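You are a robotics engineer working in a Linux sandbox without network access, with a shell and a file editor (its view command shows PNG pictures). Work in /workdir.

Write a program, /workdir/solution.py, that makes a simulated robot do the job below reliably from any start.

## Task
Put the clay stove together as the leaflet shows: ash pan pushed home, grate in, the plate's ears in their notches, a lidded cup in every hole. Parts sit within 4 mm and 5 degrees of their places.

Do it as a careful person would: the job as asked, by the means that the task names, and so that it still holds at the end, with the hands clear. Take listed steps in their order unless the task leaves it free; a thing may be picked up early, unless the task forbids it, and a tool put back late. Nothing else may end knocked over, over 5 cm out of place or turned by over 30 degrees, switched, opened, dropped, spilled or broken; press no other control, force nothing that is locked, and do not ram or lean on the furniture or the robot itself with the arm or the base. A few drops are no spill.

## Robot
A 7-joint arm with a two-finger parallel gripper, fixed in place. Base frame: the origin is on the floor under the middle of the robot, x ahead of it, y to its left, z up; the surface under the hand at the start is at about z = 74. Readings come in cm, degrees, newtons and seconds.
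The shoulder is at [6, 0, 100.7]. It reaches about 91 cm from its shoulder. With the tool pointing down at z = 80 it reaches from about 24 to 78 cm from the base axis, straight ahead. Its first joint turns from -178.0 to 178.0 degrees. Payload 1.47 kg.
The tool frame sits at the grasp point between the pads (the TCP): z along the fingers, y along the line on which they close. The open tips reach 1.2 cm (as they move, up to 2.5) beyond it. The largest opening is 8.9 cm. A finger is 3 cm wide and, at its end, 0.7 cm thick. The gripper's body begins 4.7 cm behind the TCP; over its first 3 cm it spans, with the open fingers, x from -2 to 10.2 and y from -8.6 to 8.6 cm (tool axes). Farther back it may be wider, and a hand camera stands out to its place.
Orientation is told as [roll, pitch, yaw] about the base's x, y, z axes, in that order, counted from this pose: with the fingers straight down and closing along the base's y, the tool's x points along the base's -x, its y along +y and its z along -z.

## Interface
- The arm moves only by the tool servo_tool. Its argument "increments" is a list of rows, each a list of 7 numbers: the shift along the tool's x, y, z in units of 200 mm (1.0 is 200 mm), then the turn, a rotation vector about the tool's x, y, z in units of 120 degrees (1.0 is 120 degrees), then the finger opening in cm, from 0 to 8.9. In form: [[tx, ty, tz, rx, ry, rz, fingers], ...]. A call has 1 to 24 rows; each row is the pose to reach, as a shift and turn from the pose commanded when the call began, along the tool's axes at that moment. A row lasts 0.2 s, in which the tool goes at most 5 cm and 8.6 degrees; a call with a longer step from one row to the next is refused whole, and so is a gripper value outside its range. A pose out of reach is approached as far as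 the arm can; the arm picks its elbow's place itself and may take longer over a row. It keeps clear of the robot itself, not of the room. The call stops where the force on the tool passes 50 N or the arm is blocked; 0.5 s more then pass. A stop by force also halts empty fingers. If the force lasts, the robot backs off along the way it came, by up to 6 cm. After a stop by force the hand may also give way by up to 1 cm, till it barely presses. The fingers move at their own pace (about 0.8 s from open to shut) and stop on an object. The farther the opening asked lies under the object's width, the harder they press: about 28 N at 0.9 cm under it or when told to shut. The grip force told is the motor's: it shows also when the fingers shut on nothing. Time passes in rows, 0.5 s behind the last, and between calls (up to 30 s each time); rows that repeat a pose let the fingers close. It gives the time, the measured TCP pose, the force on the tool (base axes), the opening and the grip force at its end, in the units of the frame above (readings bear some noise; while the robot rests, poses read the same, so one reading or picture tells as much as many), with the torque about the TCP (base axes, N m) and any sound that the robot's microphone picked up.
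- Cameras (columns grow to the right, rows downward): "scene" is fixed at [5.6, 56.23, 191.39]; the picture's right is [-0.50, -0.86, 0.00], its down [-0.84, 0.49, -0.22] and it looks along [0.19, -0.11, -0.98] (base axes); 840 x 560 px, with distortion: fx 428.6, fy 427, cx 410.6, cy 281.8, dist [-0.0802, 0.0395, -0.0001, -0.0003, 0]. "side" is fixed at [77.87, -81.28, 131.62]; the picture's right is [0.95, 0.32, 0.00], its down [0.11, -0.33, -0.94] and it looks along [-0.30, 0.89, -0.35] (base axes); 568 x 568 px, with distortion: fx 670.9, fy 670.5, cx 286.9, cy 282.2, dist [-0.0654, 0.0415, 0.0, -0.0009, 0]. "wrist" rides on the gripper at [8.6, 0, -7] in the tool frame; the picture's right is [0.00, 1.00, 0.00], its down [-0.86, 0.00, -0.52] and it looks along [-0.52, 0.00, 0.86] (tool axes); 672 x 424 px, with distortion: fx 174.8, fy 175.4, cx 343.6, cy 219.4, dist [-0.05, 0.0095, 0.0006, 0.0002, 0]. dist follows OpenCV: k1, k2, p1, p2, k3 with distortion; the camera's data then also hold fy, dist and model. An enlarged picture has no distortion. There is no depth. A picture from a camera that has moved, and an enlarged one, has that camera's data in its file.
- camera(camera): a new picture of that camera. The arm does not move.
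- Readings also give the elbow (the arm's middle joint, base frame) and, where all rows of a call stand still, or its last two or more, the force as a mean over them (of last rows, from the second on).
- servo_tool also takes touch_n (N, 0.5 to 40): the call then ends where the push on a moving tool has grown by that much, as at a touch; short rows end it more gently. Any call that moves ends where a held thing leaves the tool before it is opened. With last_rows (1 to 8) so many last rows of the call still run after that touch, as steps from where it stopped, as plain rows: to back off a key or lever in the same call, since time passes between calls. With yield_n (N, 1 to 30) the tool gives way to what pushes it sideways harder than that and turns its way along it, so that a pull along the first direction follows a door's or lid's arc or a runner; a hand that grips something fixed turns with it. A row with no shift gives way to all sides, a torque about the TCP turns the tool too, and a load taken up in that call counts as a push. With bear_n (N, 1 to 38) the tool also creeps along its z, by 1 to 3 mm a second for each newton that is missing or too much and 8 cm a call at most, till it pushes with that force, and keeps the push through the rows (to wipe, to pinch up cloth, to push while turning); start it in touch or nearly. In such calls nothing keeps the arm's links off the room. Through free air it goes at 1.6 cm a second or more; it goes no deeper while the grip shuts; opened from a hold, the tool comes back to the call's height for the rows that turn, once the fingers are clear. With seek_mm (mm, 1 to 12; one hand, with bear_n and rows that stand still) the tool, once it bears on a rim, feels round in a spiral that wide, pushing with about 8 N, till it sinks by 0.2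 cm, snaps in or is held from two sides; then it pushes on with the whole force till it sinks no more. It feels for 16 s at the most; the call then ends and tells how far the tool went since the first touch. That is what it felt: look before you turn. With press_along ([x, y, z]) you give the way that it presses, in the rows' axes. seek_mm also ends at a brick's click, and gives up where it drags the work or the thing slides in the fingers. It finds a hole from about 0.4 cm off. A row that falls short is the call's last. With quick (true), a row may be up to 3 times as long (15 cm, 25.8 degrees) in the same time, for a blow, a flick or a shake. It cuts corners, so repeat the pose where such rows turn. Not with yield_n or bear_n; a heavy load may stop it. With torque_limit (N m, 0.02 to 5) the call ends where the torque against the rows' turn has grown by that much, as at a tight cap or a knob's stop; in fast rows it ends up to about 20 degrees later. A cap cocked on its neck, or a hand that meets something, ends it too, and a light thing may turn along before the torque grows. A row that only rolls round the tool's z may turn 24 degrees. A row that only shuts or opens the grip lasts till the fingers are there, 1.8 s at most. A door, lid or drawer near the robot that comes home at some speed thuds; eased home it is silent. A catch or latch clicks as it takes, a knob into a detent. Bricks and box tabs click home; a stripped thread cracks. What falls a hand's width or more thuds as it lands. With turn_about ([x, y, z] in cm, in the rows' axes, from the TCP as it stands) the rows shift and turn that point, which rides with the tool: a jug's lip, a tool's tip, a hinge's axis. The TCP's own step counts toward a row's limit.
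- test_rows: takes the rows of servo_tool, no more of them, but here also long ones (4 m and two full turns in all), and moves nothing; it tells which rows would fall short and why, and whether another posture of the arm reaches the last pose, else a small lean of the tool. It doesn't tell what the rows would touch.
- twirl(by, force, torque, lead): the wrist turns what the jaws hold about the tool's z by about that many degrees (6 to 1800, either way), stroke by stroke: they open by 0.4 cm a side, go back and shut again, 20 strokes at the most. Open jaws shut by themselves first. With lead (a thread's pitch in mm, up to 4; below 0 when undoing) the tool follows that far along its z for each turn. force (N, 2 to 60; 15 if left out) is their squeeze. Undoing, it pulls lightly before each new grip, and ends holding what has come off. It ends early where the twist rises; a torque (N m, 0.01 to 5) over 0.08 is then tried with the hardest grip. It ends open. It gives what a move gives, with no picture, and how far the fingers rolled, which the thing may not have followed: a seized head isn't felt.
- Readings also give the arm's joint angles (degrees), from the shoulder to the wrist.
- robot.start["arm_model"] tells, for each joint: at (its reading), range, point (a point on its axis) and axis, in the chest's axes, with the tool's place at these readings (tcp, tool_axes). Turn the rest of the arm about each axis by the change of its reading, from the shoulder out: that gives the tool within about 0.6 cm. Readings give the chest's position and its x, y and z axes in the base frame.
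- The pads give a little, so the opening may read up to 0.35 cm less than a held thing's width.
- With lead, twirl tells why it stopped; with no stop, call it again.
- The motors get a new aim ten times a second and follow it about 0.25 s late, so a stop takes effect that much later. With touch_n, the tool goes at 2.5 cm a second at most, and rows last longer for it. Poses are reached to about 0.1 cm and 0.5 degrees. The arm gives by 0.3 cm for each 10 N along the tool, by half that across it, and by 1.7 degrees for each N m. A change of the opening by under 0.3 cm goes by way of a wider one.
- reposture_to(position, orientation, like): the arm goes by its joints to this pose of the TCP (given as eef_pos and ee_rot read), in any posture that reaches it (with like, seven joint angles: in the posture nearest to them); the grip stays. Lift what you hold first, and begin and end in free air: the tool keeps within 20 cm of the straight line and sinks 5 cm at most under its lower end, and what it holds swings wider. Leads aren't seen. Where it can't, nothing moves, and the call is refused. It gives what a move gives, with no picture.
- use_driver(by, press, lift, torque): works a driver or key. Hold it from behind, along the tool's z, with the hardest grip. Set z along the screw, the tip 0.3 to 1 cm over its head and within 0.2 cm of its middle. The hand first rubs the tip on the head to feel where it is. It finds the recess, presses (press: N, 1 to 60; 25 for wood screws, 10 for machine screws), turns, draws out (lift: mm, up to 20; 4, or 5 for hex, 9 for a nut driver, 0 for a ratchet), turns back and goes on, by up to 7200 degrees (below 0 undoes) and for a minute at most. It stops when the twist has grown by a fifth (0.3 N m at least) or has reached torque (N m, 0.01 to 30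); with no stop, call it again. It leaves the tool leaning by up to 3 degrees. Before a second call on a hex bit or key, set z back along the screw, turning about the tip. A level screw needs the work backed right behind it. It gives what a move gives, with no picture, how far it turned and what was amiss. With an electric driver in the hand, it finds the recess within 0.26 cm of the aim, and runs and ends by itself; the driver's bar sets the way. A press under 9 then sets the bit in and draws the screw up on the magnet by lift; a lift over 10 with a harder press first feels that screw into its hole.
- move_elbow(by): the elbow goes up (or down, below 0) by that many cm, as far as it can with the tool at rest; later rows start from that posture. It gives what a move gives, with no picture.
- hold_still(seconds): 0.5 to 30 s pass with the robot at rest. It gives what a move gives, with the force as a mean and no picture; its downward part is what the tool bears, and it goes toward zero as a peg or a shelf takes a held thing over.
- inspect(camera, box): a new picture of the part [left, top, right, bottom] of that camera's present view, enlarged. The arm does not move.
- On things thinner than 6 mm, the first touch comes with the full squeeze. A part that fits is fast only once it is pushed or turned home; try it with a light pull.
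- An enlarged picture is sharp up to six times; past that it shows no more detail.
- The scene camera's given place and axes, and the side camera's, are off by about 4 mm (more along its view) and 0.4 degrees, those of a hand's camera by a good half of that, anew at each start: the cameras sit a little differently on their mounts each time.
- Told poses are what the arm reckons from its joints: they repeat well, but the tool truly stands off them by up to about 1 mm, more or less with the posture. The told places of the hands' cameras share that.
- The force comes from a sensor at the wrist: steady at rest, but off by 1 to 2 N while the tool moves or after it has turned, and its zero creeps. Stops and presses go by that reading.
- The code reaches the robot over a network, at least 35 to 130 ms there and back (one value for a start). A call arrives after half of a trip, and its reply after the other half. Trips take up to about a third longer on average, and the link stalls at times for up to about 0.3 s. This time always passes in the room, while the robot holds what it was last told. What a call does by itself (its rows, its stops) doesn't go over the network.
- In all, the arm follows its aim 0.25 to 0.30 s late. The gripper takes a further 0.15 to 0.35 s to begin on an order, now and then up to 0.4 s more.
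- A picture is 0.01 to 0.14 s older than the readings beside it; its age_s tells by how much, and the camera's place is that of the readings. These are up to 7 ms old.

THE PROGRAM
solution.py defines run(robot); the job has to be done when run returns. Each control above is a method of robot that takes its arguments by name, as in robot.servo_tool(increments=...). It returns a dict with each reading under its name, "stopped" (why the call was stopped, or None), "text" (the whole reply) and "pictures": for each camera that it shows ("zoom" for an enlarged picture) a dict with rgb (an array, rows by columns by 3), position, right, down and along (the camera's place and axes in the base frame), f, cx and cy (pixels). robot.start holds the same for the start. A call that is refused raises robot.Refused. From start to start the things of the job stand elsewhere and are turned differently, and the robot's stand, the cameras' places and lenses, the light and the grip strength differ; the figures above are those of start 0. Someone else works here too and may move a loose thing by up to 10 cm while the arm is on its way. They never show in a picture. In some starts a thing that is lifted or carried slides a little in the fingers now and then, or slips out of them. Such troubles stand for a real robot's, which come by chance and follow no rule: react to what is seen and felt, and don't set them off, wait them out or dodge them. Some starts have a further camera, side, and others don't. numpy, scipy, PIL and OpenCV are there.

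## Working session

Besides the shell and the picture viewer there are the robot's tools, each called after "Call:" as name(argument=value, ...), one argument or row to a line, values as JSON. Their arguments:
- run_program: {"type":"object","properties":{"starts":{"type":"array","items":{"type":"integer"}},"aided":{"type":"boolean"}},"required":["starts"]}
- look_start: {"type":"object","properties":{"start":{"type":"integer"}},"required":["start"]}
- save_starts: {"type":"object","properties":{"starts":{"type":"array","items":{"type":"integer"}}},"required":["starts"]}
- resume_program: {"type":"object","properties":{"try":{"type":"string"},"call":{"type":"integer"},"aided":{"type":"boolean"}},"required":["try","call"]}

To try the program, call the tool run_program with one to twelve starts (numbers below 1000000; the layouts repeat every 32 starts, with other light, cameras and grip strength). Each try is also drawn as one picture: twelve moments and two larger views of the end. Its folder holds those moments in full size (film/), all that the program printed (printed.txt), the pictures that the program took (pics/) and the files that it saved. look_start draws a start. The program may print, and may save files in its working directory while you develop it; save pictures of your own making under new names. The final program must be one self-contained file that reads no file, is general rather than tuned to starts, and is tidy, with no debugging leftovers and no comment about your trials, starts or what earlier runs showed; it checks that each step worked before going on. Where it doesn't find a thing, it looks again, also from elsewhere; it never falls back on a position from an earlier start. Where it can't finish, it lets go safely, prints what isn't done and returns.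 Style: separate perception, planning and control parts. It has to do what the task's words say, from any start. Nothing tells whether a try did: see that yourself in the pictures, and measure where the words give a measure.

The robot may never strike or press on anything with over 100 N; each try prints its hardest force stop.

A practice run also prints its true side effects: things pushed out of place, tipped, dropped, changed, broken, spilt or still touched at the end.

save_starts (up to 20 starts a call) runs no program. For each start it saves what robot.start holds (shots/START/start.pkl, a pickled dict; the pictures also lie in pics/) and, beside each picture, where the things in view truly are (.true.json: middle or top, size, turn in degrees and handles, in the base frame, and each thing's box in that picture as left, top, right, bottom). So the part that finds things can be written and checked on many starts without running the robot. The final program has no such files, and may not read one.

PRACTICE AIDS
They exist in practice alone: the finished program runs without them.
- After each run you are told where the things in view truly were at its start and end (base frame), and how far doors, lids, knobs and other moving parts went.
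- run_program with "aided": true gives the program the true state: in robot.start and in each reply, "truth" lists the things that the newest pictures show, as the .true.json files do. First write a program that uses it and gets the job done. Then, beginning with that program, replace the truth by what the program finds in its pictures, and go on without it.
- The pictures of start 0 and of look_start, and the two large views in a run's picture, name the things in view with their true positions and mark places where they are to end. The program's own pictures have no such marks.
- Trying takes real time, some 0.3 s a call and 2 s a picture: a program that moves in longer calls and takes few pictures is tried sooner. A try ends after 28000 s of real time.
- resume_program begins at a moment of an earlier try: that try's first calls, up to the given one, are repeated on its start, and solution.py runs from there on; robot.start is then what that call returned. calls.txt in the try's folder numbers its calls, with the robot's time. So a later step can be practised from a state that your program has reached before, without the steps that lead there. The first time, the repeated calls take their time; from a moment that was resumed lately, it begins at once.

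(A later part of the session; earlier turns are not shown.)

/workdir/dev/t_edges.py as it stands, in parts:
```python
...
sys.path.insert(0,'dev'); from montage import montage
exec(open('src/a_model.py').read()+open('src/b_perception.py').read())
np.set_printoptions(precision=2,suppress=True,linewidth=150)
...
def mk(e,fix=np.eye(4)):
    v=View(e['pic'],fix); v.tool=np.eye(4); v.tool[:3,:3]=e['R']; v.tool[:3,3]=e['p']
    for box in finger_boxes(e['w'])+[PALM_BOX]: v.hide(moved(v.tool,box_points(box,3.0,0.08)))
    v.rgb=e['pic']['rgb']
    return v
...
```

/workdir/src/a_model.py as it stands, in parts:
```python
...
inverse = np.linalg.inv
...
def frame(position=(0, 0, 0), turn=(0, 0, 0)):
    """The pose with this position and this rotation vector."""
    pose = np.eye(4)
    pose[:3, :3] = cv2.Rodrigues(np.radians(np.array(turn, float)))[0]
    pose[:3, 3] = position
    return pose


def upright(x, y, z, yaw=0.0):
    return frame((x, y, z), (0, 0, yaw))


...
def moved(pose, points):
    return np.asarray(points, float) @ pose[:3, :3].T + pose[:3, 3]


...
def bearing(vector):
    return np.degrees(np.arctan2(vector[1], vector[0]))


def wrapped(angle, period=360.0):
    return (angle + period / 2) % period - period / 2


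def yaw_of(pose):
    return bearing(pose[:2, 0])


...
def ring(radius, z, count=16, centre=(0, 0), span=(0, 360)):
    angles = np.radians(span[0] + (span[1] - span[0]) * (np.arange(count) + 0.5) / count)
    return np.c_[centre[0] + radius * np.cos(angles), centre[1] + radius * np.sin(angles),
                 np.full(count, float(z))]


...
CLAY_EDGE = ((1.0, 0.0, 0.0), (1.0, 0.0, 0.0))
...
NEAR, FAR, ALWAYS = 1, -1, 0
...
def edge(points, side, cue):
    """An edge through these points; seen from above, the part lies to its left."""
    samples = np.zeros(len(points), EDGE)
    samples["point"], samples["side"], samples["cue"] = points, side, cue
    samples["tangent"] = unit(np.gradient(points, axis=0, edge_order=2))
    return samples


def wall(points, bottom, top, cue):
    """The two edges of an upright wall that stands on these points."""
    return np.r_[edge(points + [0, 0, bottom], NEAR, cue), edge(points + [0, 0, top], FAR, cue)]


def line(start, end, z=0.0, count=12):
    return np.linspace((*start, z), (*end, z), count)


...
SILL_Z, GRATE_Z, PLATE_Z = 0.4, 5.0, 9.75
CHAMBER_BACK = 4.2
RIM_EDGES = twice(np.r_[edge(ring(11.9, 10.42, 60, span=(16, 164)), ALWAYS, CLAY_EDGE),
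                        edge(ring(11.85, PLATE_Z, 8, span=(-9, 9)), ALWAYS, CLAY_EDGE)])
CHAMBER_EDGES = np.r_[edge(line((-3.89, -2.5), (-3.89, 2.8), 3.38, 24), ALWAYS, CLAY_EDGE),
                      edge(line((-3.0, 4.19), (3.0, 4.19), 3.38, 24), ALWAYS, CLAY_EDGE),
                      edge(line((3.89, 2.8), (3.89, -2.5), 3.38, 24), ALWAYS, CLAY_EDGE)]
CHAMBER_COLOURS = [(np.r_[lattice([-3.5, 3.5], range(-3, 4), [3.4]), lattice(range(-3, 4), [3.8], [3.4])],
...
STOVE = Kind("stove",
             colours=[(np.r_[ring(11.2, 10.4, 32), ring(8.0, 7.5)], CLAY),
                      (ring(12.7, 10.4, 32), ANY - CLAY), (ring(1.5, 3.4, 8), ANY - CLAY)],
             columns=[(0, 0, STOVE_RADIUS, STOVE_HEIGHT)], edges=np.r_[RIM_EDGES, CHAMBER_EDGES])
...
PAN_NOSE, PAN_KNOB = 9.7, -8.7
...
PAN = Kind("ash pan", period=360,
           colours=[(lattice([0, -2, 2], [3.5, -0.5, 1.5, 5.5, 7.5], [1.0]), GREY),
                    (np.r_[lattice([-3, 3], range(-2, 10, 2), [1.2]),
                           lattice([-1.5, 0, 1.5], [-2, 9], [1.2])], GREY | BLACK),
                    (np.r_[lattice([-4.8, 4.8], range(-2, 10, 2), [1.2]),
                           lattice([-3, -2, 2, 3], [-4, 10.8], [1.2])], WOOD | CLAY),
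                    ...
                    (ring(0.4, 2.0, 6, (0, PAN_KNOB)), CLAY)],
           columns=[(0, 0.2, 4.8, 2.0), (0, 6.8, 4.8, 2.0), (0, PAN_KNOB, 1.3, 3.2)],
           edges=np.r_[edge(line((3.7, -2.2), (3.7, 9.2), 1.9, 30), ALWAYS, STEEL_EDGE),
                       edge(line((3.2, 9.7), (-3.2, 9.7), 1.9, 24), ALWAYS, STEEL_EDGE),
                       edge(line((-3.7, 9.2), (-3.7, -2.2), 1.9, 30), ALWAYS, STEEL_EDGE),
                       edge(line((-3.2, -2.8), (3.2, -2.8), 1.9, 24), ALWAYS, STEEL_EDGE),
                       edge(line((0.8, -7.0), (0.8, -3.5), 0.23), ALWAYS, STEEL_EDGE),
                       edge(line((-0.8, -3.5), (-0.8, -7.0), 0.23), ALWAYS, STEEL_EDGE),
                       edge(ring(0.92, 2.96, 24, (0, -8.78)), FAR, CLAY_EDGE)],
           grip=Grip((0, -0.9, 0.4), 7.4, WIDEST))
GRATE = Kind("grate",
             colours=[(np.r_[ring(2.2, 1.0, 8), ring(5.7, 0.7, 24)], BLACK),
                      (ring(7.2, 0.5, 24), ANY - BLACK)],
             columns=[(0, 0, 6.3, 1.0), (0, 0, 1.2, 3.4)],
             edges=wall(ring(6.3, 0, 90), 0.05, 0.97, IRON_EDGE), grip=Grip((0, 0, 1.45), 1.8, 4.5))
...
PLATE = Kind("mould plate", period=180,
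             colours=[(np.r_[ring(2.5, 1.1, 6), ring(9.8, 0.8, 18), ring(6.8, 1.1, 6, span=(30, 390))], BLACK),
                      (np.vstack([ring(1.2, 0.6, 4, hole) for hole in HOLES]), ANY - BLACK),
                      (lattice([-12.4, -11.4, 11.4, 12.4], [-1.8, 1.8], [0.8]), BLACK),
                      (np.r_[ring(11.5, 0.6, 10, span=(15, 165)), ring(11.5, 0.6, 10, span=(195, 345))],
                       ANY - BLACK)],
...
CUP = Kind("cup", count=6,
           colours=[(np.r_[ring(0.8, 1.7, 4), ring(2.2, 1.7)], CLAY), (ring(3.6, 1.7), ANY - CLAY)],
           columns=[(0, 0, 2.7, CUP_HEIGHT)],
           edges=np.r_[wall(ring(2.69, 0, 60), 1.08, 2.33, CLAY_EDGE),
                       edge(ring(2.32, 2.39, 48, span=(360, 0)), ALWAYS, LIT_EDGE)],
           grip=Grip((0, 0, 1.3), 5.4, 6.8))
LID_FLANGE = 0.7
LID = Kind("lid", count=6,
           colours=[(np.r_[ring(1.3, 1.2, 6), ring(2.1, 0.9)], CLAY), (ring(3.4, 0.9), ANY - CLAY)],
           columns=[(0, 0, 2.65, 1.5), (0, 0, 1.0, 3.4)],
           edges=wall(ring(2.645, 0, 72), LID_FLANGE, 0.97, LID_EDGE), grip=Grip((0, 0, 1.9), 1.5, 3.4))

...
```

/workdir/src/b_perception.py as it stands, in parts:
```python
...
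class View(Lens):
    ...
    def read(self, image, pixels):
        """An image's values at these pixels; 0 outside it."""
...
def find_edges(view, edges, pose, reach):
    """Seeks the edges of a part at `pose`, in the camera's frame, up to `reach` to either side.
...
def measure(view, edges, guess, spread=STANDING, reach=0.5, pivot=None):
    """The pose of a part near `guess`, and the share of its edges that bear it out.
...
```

View /workdir/view/m.jpg

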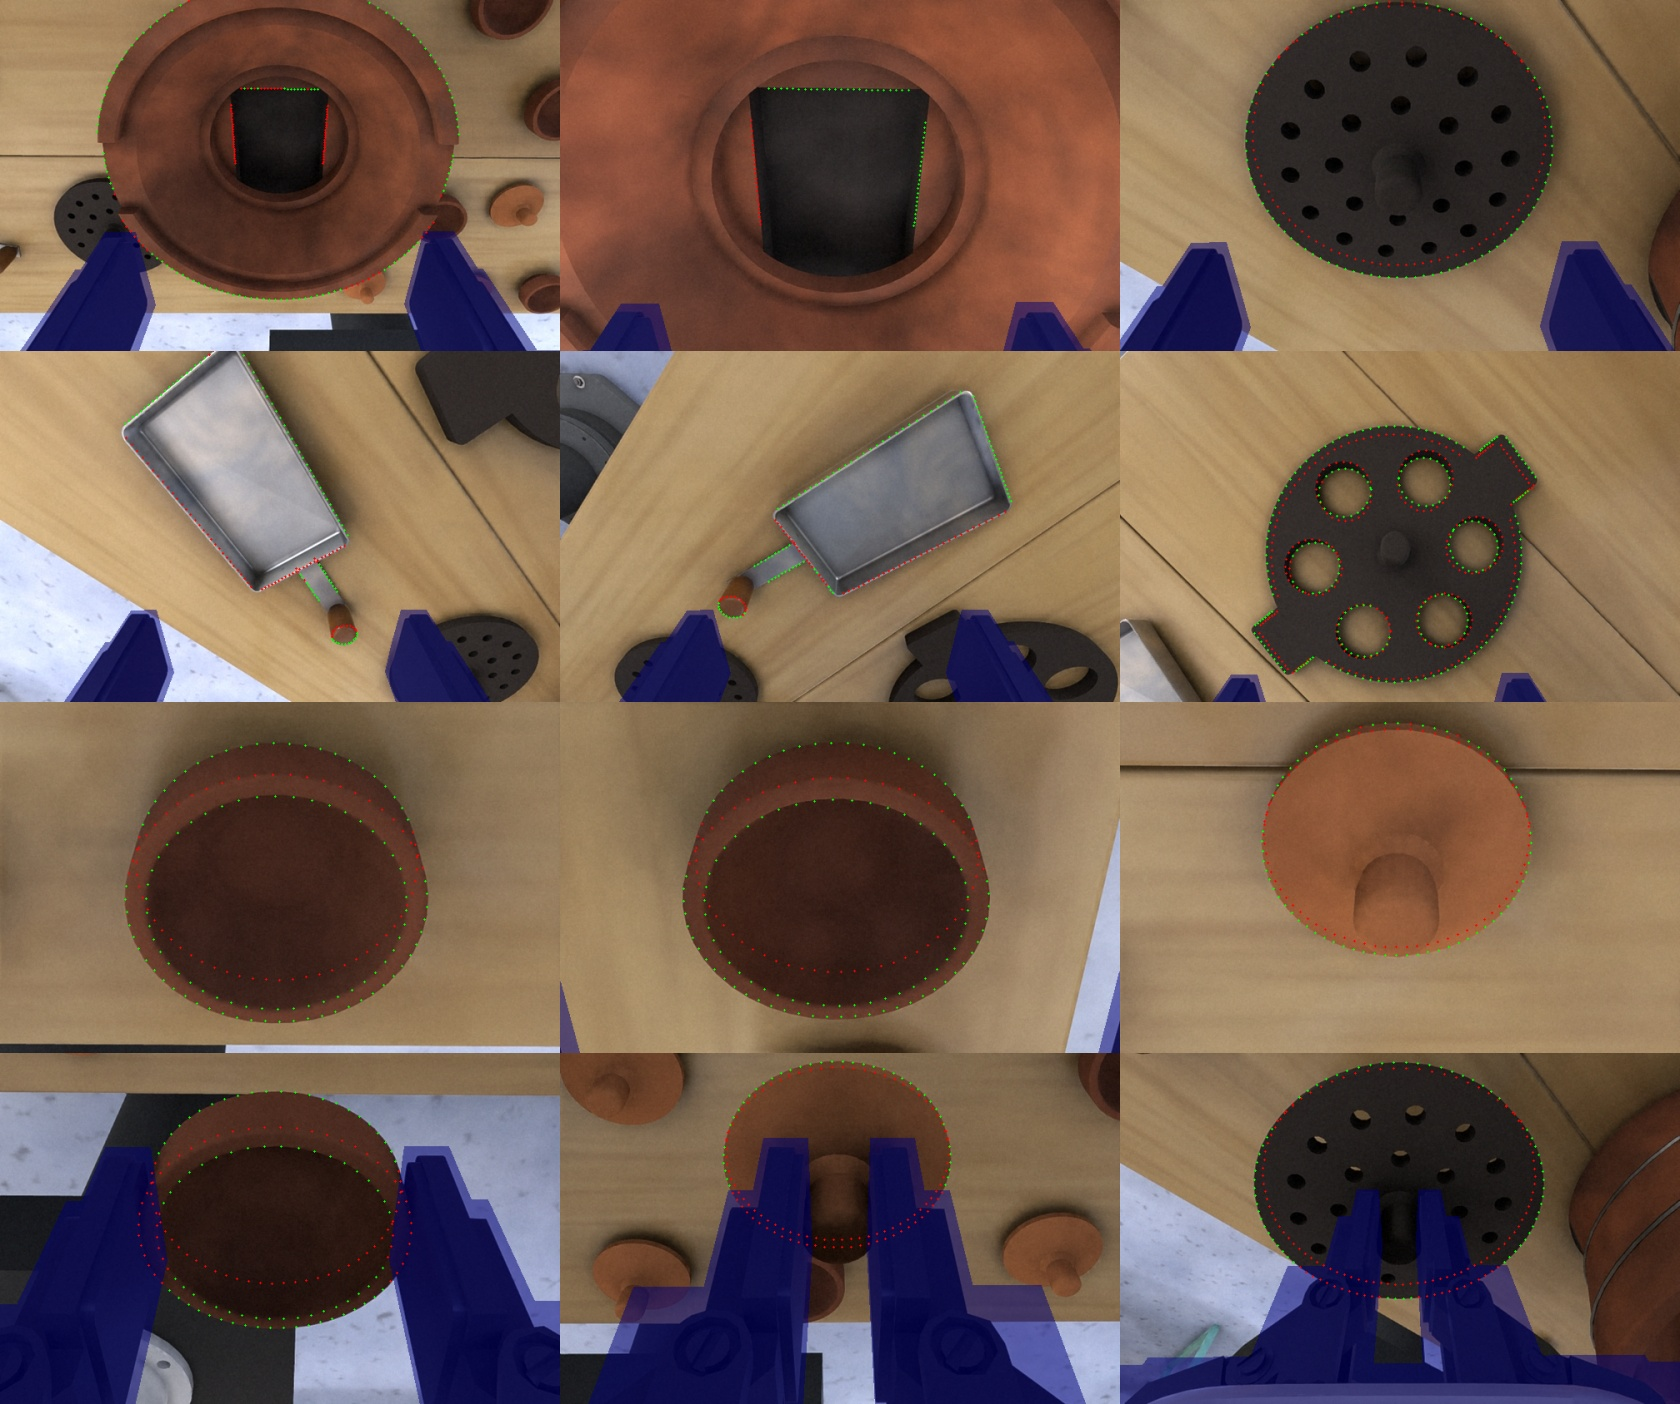

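```bash
cd /workdir && cat > dev/t_dims.py <<'EOF'
src=open('dev/t_edges.py').read().split("L=pickle.load")[0]
exec(src)
L=pickle.load(open('runs/004_start20/log.pkl','rb'))
# bundle: camera fix + poses of all things, then per-edge offsets
groups={'stove':(STOVE,[0,1,2,3],upright(55.03,20.1,74,-90.4)),'grate':(GRATE,[11,12,13],upright(42.78,37.78,74)),'pan':(PAN,[14,15,16],upright(41.2,59.5,74,-12.7)),
 'plate':(PLATE,[17,18,19],None),'cup':(CUP,[20,21,22],upright(33.7,-11.9,74)),'lid':(LID,[24,25,26],upright(50,-14.2,74))}
T=L[0]['truth']
o=[o for o in T if o['name']=='mould plate'][0]; groups['plate']=(PLATE,[17,18,19],upright(*o['centre'][:2],74,o['yaw']))
fix=frame([0.13,0.08,-0.17],[.06,.32,.09])
poses={}
for n,(k,ids,g) in groups.items(): poses[n]=measure(mk(L[ids[0]],fix),k.edges,g)[0]
poses['stove']=groups['stove'][2]
for it in range(3):
    obs=[]
    for n,(k,ids,g) in groups.items():
        if n=='pan': continue
        for i in ids:
            v=mk(L[i],fix); ed=RIM_EDGES if n=='stove' else k.edges
            p,nm,_=find_edges(v,ed,inverse(v.pose)@poses[n],0.2); obs.append((n,v,p,nm))
    names=[n for n in groups if n!='pan']
    def res(x):
        f=fix@frame(x[:3],x[3:6]); P={n:poses[n]@upright(x[6+3*j],x[7+3*j],0,x[8+3*j]) for j,n in enumerate(names)}
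        return np.r_[np.concatenate([(moved(inverse(v.told@f)@P[n],p)*nm).sum(1) for n,v,p,nm in obs]),x*0.01]
    r=least_squares(res,np.zeros(6+3*len(names)),loss='soft_l1',f_scale=0.03); x=r.x
    fix=fix@frame(x[:3],x[3:6])
    for j,n in enumerate(names): poses[n]=poses[n]@upright(x[6+3*j],x[7+3*j],0,x[8+3*j])
    print(fix[:3,3],np.degrees(cv2.Rodrigues(fix[:3,:3])[0].ravel()),np.median(abs(r.fun)))
for n in poses: print(n,poses[n][:3,3],yaw_of(poses[n]))
print([(o['name'],o['centre'],o['yaw']) for o in T[:4]])
def offs(ids,pose,ed):
    A=[];b=[];out=[]
    for i in ids:
        v=mk(L[i],fix); P=inverse(v.pose)@pose; p,nm,_=find_edges(v,ed,P,0.3)
        if len(p)<3: continue
        n=nm@P[:3,:3]; m=(moved(P,p)*nm).sum(1)
        idx=[np.flatnonzero((ed['point']==q).all(1))[0] for q in p]; o=np.cross(ed['tangent'][idx],[0,0,1])
        a=np.c_[(n*o).sum(1),n[:,2]]; A.append(a); b.append(-m); out.append((round(np.median(-m/a[:,0]),2).item(),round(np.median(a[:,1]/a[:,0]),2).item()))
    A=np.vstack(A);b=np.concatenate(b)
    return least_squares(lambda x:A@x-b,[0,0],loss='soft_l1',f_scale=.02).x,out
for j,n in enumerate(('left','back','right')): print('chamber',n,offs([0,1,2,3],upright(*poses['stove'][:3,3],-90.3),CHAMBER_EDGES[24*j:24*j+24]))
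print('rim',offs([0,1,2],poses['stove'],np.r_[RIM_EDGES[:60],RIM_EDGES[68:128]]), offs([0,1,2],poses['stove'],np.r_[RIM_EDGES[60:68],RIM_EDGES[128:]]))
pp=upright(41.17,59.37,74,-12.6)
for n,(a,b) in dict(right=(0,30),nose=(30,54),left=(54,84),rear=(84,108),h1=(108,120),h2=(120,132),knob=(132,156)).items(): print('pan',n,offs([14,15,16],pp,PAN.edges[a:b]))
print('grate',offs([11,12,13],poses['grate'],GRATE.edges[:90]),offs([11,12,13],poses['grate'],GRATE.edges[90:]))
print('cup',[offs([20,21,22,23],poses['cup'],CUP.edges[a:b]) for a,b in ((0,60),(60,120),(120,168))])
print('lid',[offs([24,25,26,27],poses['lid'],LID.edges[a:b]) for a,b in ((0,72),(72,144))])
pickle.dump(fix,open('dev/fix20.pkl','wb'))
EOF
python3 dev/t_dims.py
```

```text
[ 0.13  0.12 -0.12] [0.1  0.27 0.17] 0.0136415452895573
[ 0.12  0.13 -0.12] [0.1  0.28 0.17] 0.013500329254704013
[ 0.12  0.13 -0.12] [0.1  0.28 0.17] 0.013509984847335454
stove [55.03 20.11 74.  ] -94.03079061303771
grate [42.77 37.78 74.  ] 10.291364225034046
pan [41.25 59.51 74.  ] -12.88635365537769
plate [65.39 56.79 74.01] -7.468925199008609
cup [ 33.75 -11.87  74.  ] -0.12493797376959961
lid [ 50.05 -14.16  74.  ] -0.03360365900796574
[('clay stove', [55.0, 20.0, 79.3], -90.0), ('ash pan', [41.1, 59.3, 75.6], -12.0), ('fire grate', [42.7, 37.7, 75.7], -91.0), ('mould plate', [65.3, 56.8, 76.2], -7.0)]
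chamber left (array([ 0.12, -0.03]), [(0.12, -0.14), (0.13, 0.31), (0.17, -0.58), (0.1, -0.2)])
chamber back (array([0.06, 0.02]), [(0.1, 0.3), (0.08, -0.14), (0.05, -0.15), (0.03, 0.22)])
chamber right (array([ 0.1 , -0.05]), [(0.12, -0.13), (0.15, -0.58), (0.1, 0.31), (0.01, -0.19)])
rim (array([-0.05,  0.06]), [(-0.05, 0.78), (-0.02, 0.49), (0.01, 0.54)]) (array([-0.  , -0.06]), [(-0.03, 0.54), (-0.07, 1.12), (-0.06, 1.13)])
pan right (array([0.01, 0.25]), [(0.03, -0.06), (0.16, 0.63), (-0.07, -0.2)])
pan nose (array([0.06, 0.27]), [(0.12, 0.16), (0.1, 0.29), (0.29, 0.84)])
pan left (array([0.02, 0.27]), [(0.15, 0.49), (-0.03, -0.2), (0.2, 0.63)])
pan rear (array([-0.14,  0.24]), [(-0.0, 0.57), (-0.03, 0.43), (-0.17, -0.12)])
pan h1 (array([-0.04,  0.03]), [(-0.02, -0.21), (-0.03, 0.41), (-0.07, -0.33)])
pan h2 (array([ 0.09, -0.  ]), [(0.09, 0.29), (0.09, -0.33), (0.09, 0.42)])
pan knob (array([-0.05, -0.08]), [(-0.1, 0.77), (-0.15, 0.7), (0.01, 0.41)])
grate (array([-0.03,  0.05]), [(-0.04, -0.09), (-0.03, -0.1), (-0.03, -0.1)]) (array([-0.01,  0.02]), [(-0.0, 0.62), (-0.01, 0.64), (0.01, 0.64)])
cup [(array([-0.03, -0.08]), [(-0.0, -0.34), (-0.0, -0.34), (-0.01, -0.38), (0.06, -1.0)]), (array([-0.01,  0.04]), [(0.02, 0.64), (0.0, 0.68), (0.03, 0.77), (0.09, 0.98)]), (array([-0.09,  0.21]), [(-0.02, -0.19), (-0.02, -0.2), (-0.01, -0.23), (-0.05, 0.11)])]
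lid [(array([-0.01, -0.07]), [(0.01, -0.32), (0.01, -0.32), (0.02, -0.36), (0.06, -0.95)]), (array([-0., -0.]), [(-0.01, 0.6), (-0.02, 0.59), (-0.0, 0.67), (-0.02, 1.08)])]
```

```bash
cd /workdir && python3 - <<'EOF'
import re
s=open('src/a_model.py').read()
s=s.replace('''CHAMBER_EDGES = np.r_[edge(line((-3.89, -2.5), (-3.89, 2.8), 3.38, 24), ALWAYS, CLAY_EDGE),
                      edge(line((-3.0, 4.19), (3.0, 4.19), 3.38, 24), ALWAYS, CLAY_EDGE),
                      edge(line((3.89, 2.8), (3.89, -2.5), 3.38, 24), ALWAYS, CLAY_EDGE)]''','''CHAMBER_EDGES = np.r_[edge(line((-3.78, -2.5), (-3.78, 2.8), 3.35, 24), ALWAYS, CLAY_EDGE),
                      edge(line((-3.0, 4.12), (3.0, 4.12), 3.35, 24), ALWAYS, CLAY_EDGE),
                      edge(line((3.78, 2.8), (3.78, -2.5), 3.35, 24), ALWAYS, CLAY_EDGE)]''')
s=s.replace("ring(11.9, 10.42, 60, span=(16, 164))","ring(11.87, 10.46, 60, span=(16, 164))").replace("ring(11.85, PLATE_Z, 8, span=(-9, 9))","ring(11.85, 9.7, 8, span=(-9, 9))")
s=s.replace("(3.7, 9.2), 1.9, 30)","(3.7, 9.2), 2.15, 30)").replace("(-3.2, 9.7), 1.9, 24)","(-3.2, 9.7), 2.15, 24)").replace("(-3.7, -2.2), 1.9, 30)","(-3.7, -2.2), 2.15, 30)").replace("line((-3.2, -2.8), (3.2, -2.8), 1.9, 24)","line((-3.2, -2.7), (3.2, -2.7), 2.15, 24)")
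s=s.replace("ring(0.92, 2.96, 24, (0, -8.78))","ring(0.9, 2.9, 24, (0, PAN_KNOB))").replace("(0, 0.2, 4.8, 2.0), (0, 6.8, 4.8, 2.0)","(0, 0.2, 4.8, 2.2), (0, 6.8, 4.8, 2.2)")
s=s.replace("wall(ring(2.69, 0, 60), 1.08, 2.33, CLAY_EDGE)","wall(ring(2.68, 0, 60), 1.03, 2.36, CLAY_EDGE)").replace("ring(2.32, 2.39, 48","ring(2.34, 2.39, 48").replace("wall(ring(2.645, 0, 72), LID_FLANGE, 0.97","wall(ring(2.64, 0, 72), 0.65, 0.97")
open('src/a_model.py','w').write(s)
EOF
python3 dev/t_edges.py | cut -c1-60
cat > /tmp/lay.py <<'EOF'
import sys,pickle,json,glob,time
exec(open('src/a_model.py').read())
np.set_printoptions(precision=1,suppress=True,linewidth=150)
for i in range(32):
    s=pickle.load(open(f'shots/{i}/start.pkl','rb')); T=json.load(open(f'shots/{i}/pics/000_scene.true.json'))['things']
    S=upright(*T[0]['centre'][:2],74,T[0]['yaw']); sh=np.array([6,0,74])
    o=[o for o in T if o['name']=='ash pan']
    if not o: print(i,'no pan'); continue
    o=o[0]; P=upright(*o['centre'][:2],74,o['yaw'])
    def rb(M,y):
        d=moved(M,[0,y,0])-sh; return '%.0f/%.0f'%(np.hypot(*d[:2]),wrapped(yaw_of(M)-90-bearing(d)))
    print(i,s['chest position'],'stove r %.0f'%np.linalg.norm(S[:3,3]-sh),'door',rb(S,-21),rb(S,-14.5),'pan grip',rb(P,-0.9),'nose',rb(P,7.5),'knob',rb(P,-8.7))
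EOF
python3 /tmp/lay.py
```

```text
[55.02 20.4  73.99] -90.50235146618425 0.6344086021505376 0.
[54.67 20.18 73.99] -91.0810956386705 0.6041666666666666 0.0
[55.26 20.05 73.99] -90.50351015318678 0.7526315789473684 0.
[55.68 19.31 74.  ] -113.02584567925695 0.06756756756756757 
[ 0.18  0.11 -0.14] [0.06 0.2  0.14] [55.04 20.1  74.  ] -90
11 grate [0.09 0.03 0.   1.  ] [0.09 0.03 0.   1.  ] [0.09 0
12 grate [0.09 0.1  0.   1.  ] [0.09 0.1  0.   1.  ] [0.09 0
13 grate [0.04 0.08 0.   1.  ] [0.04 0.08 0.   1.  ] [0.04 0
14 ash pan [ 0.07  0.13 -0.94  0.86] [ 0.07  0.13 -0.94  0.8
15 ash pan [ 0.07  0.13 -0.87  0.97] [ 0.07  0.13 -0.87  0.9
16 ash pan [ 0.02  0.11 -1.02  1.  ] [ 0.02  0.11 -1.01  1. 
17 mould plate [ 0.11 -0.02 -0.52  0.99] [ 0.11 -0.02 -0.52 
18 mould plate [ 0.1   0.01 -0.44  0.99] [ 0.1   0.01 -0.44 
19 mould plate [ 0.09 -0.   -0.42  0.98] [ 0.09 -0.   -0.42 
20 cup [ 0.06 -0.03  0.    1.  ] [ 0.06 -0.03  0.    0.99] [
21 cup [0.1  0.03 0.   0.99] [0.1  0.03 0.   0.99] [0.1  0.0
22 cup [0.   0.04 0.   1.  ] [0.   0.04 0.   1.  ] [0.   0.0
23 cup [0.13 0.12 0.   0.9 ] [0.13 0.12 0.   0.9 ] [0.13 0.1
24 lid [0.07 0.   0.   0.96] [0.06 0.   0.   0.97] [0.07 0. 
25 lid [0.07 0.05 0.   1.  ] [0.07 0.05 0.   1.  ] [0.07 0.0
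26 lid [0.02 0.02 0.   0.91] [0.02 0.02 0.   0.91] [0.02 0.0
27 lid [0.07 0.03 0.   0.89] [0.07 0.03 0.   0.87] [0.07 0.0
cup [-0.01  0.02  0.07] 0.37131534683230893 0 0.987804878048
cup [-0.01  0.02  0.06] 0.4036145588968871 0 0.9878048780487
cup [-0.01  0.02  0.07] 0.3537005618153253 0 1.0
lid [ 0.02 -0.01 -0.05] 0.578259555921406 0 0.86046511627906
lid [ 0.02 -0.01 -0.04] 0.5086178278339938 0 0.8604651162790
lid [ 0.02 -0.01 -0.05] 0.6353541805025998 0 0.8604651162790
grate [ 0.14 -0.03 -0.06] 0.3334915564548916 0 0.98412698412
grate [ 0.14 -0.03 -0.05] 0.3556439293419866 0 0.98412698412
grate [ 0.14 -0.03 -0.06] 0.33591514120698945 0 0.9841269841
0 [0.0, -0.01, 100.71] stove r 53 door 33/154 39/159 pan grip 63/-170 nose 72/-171 knob 56/-169
1 [0.0, 0.0, 100.7] stove r 53 door 33/154 39/159 pan grip 66/-151 nose 73/-154 knob 59/-147
2 [-0.0, 0.0, 100.7] stove r 48 door 30/139 36/146 pan grip 67/166 nose 75/168 knob 59/164
3 [0.01, -0.02, 100.7] stove r 60 door 41/149 46/153 pan grip 70/26 nose 63/30 knob 77/24
4 [0.0, 0.01, 100.71] stove r 53 door 33/154 39/159 pan grip 66/31 nose 59/35 knob 73/27
5 [-0.01, -0.01, 100.7] stove r 49 door 28/-180 34/-180 pan grip 50/-154 nose 57/-157 knob 43/-149
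6 [-0.02, -0.01, 100.71] stove r 60 door 40/151 46/155 pan grip 73/34 nose 66/38 knob 79/30
7 [-0.01, -0.01, 100.69] stove r 61 door 41/167 47/169 pan grip 74/49 nose 68/55 knob 79/45
8 [0.02, 0.03, 100.72] stove r 56 door 36/156 42/160 pan grip 64/-130 nose 70/-135 knob 59/-124
9 [-0.0, -0.0, 100.7] stove r 58 door 38/165 44/167 pan grip 66/27 nose 59/31 knob 73/24
10 [0.02, -0.01, 100.69] stove r 45 door 25/157 31/161 pan grip 59/-157 nose 67/-160 knob 52/-154
11 [-0.0, -0.0, 100.7] stove r 57 door 36/180 42/180 pan grip 57/-105 nose 60/-113 knob 56/-97
12 [-0.01, 0.0, 100.69] stove r 58 door 38/159 44/162 pan grip 76/42 nose 70/46 knob 82/38
13 [0.0, -0.0, 100.71] stove r 56 door 35/-168 41/-170 pan grip 67/45 nose 61/51 knob 73/41
14 [-0.0, -0.0, 100.69] stove r 57 door 37/166 43/168 pan grip 67/-149 nose 74/-152 knob 60/-145
15 [-0.0, 0.0, 100.7] stove r 58 door 38/158 44/161 pan grip 60/-140 nose 67/-145 knob 55/-135
16 [0.0, 0.0, 100.71] stove r 46 door 27/147 33/153 pan grip 71/-143 nose 78/-147 knob 65/-139
17 [-0.03, -0.0, 100.7] stove r 53 door 32/161 39/164 pan grip 63/-177 nose 71/-177 knob 55/-176
18 [-0.01, -0.0, 100.67] stove r 58 door 38/156 44/159 pan grip 64/-141 nose 70/-145 knob 58/-136
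19 [-0.01, 0.0, 100.69] stove r 51 door 30/-172 37/-173 pan grip 49/-134 nose 55/-140 knob 44/-127
20 [0.02, -0.02, 100.71] stove r 53 door 34/144 40/150 pan grip 68/-161 nose 76/-163 knob 61/-159
21 [0.01, -0.0, 100.7] stove r 49 door 28/-180 34/-180 pan grip 51/-146 nose 58/-151 knob 44/-140
22 [0.01, -0.01, 100.71] stove r 49 door 31/137 36/144 pan grip 67/-153 nose 74/-156 knob 60/-150
23 [-0.0, -0.02, 100.7] stove r 51 door 32/152 38/157 pan grip 62/-147 nose 69/-151 knob 55/-142
24 [-0.01, -0.0, 100.71] stove r 39 door 22/-130 26/-141 pan grip 40/15 nose 32/19 knob 47/13
25 [-0.01, -0.0, 100.7] stove r 47 door 29/146 34/152 pan grip 63/-158 nose 71/-161 knob 56/-155
26 [-0.02, -0.01, 100.71] stove r 50 door 30/-153 36/-158 pan grip 50/23 nose 42/27 knob 57/20
27 [-0.0, -0.01, 100.71] stove r 51 door 30/173 36/174 pan grip 54/-138 nose 60/-143 knob 48/-131
28 [0.0, -0.01, 100.72] stove r 45 door 24/166 31/169 pan grip 46/-138 nose 52/-144 knob 40/-130
29 [0.02, 0.0, 100.71] stove r 45 door 25/157 31/161 pan grip 55/36 nose 48/41 knob 61/31
30 [-0.01, -0.0, 100.7] stove r 55 door 34/163 41/166 pan grip 68/-144 nose 75/-148 knob 62/-140
31 [0.02, 0.0, 100.69] stove r 48 door 30/139 36/146 pan grip 67/177 nose 76/177 knob 60/177
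```

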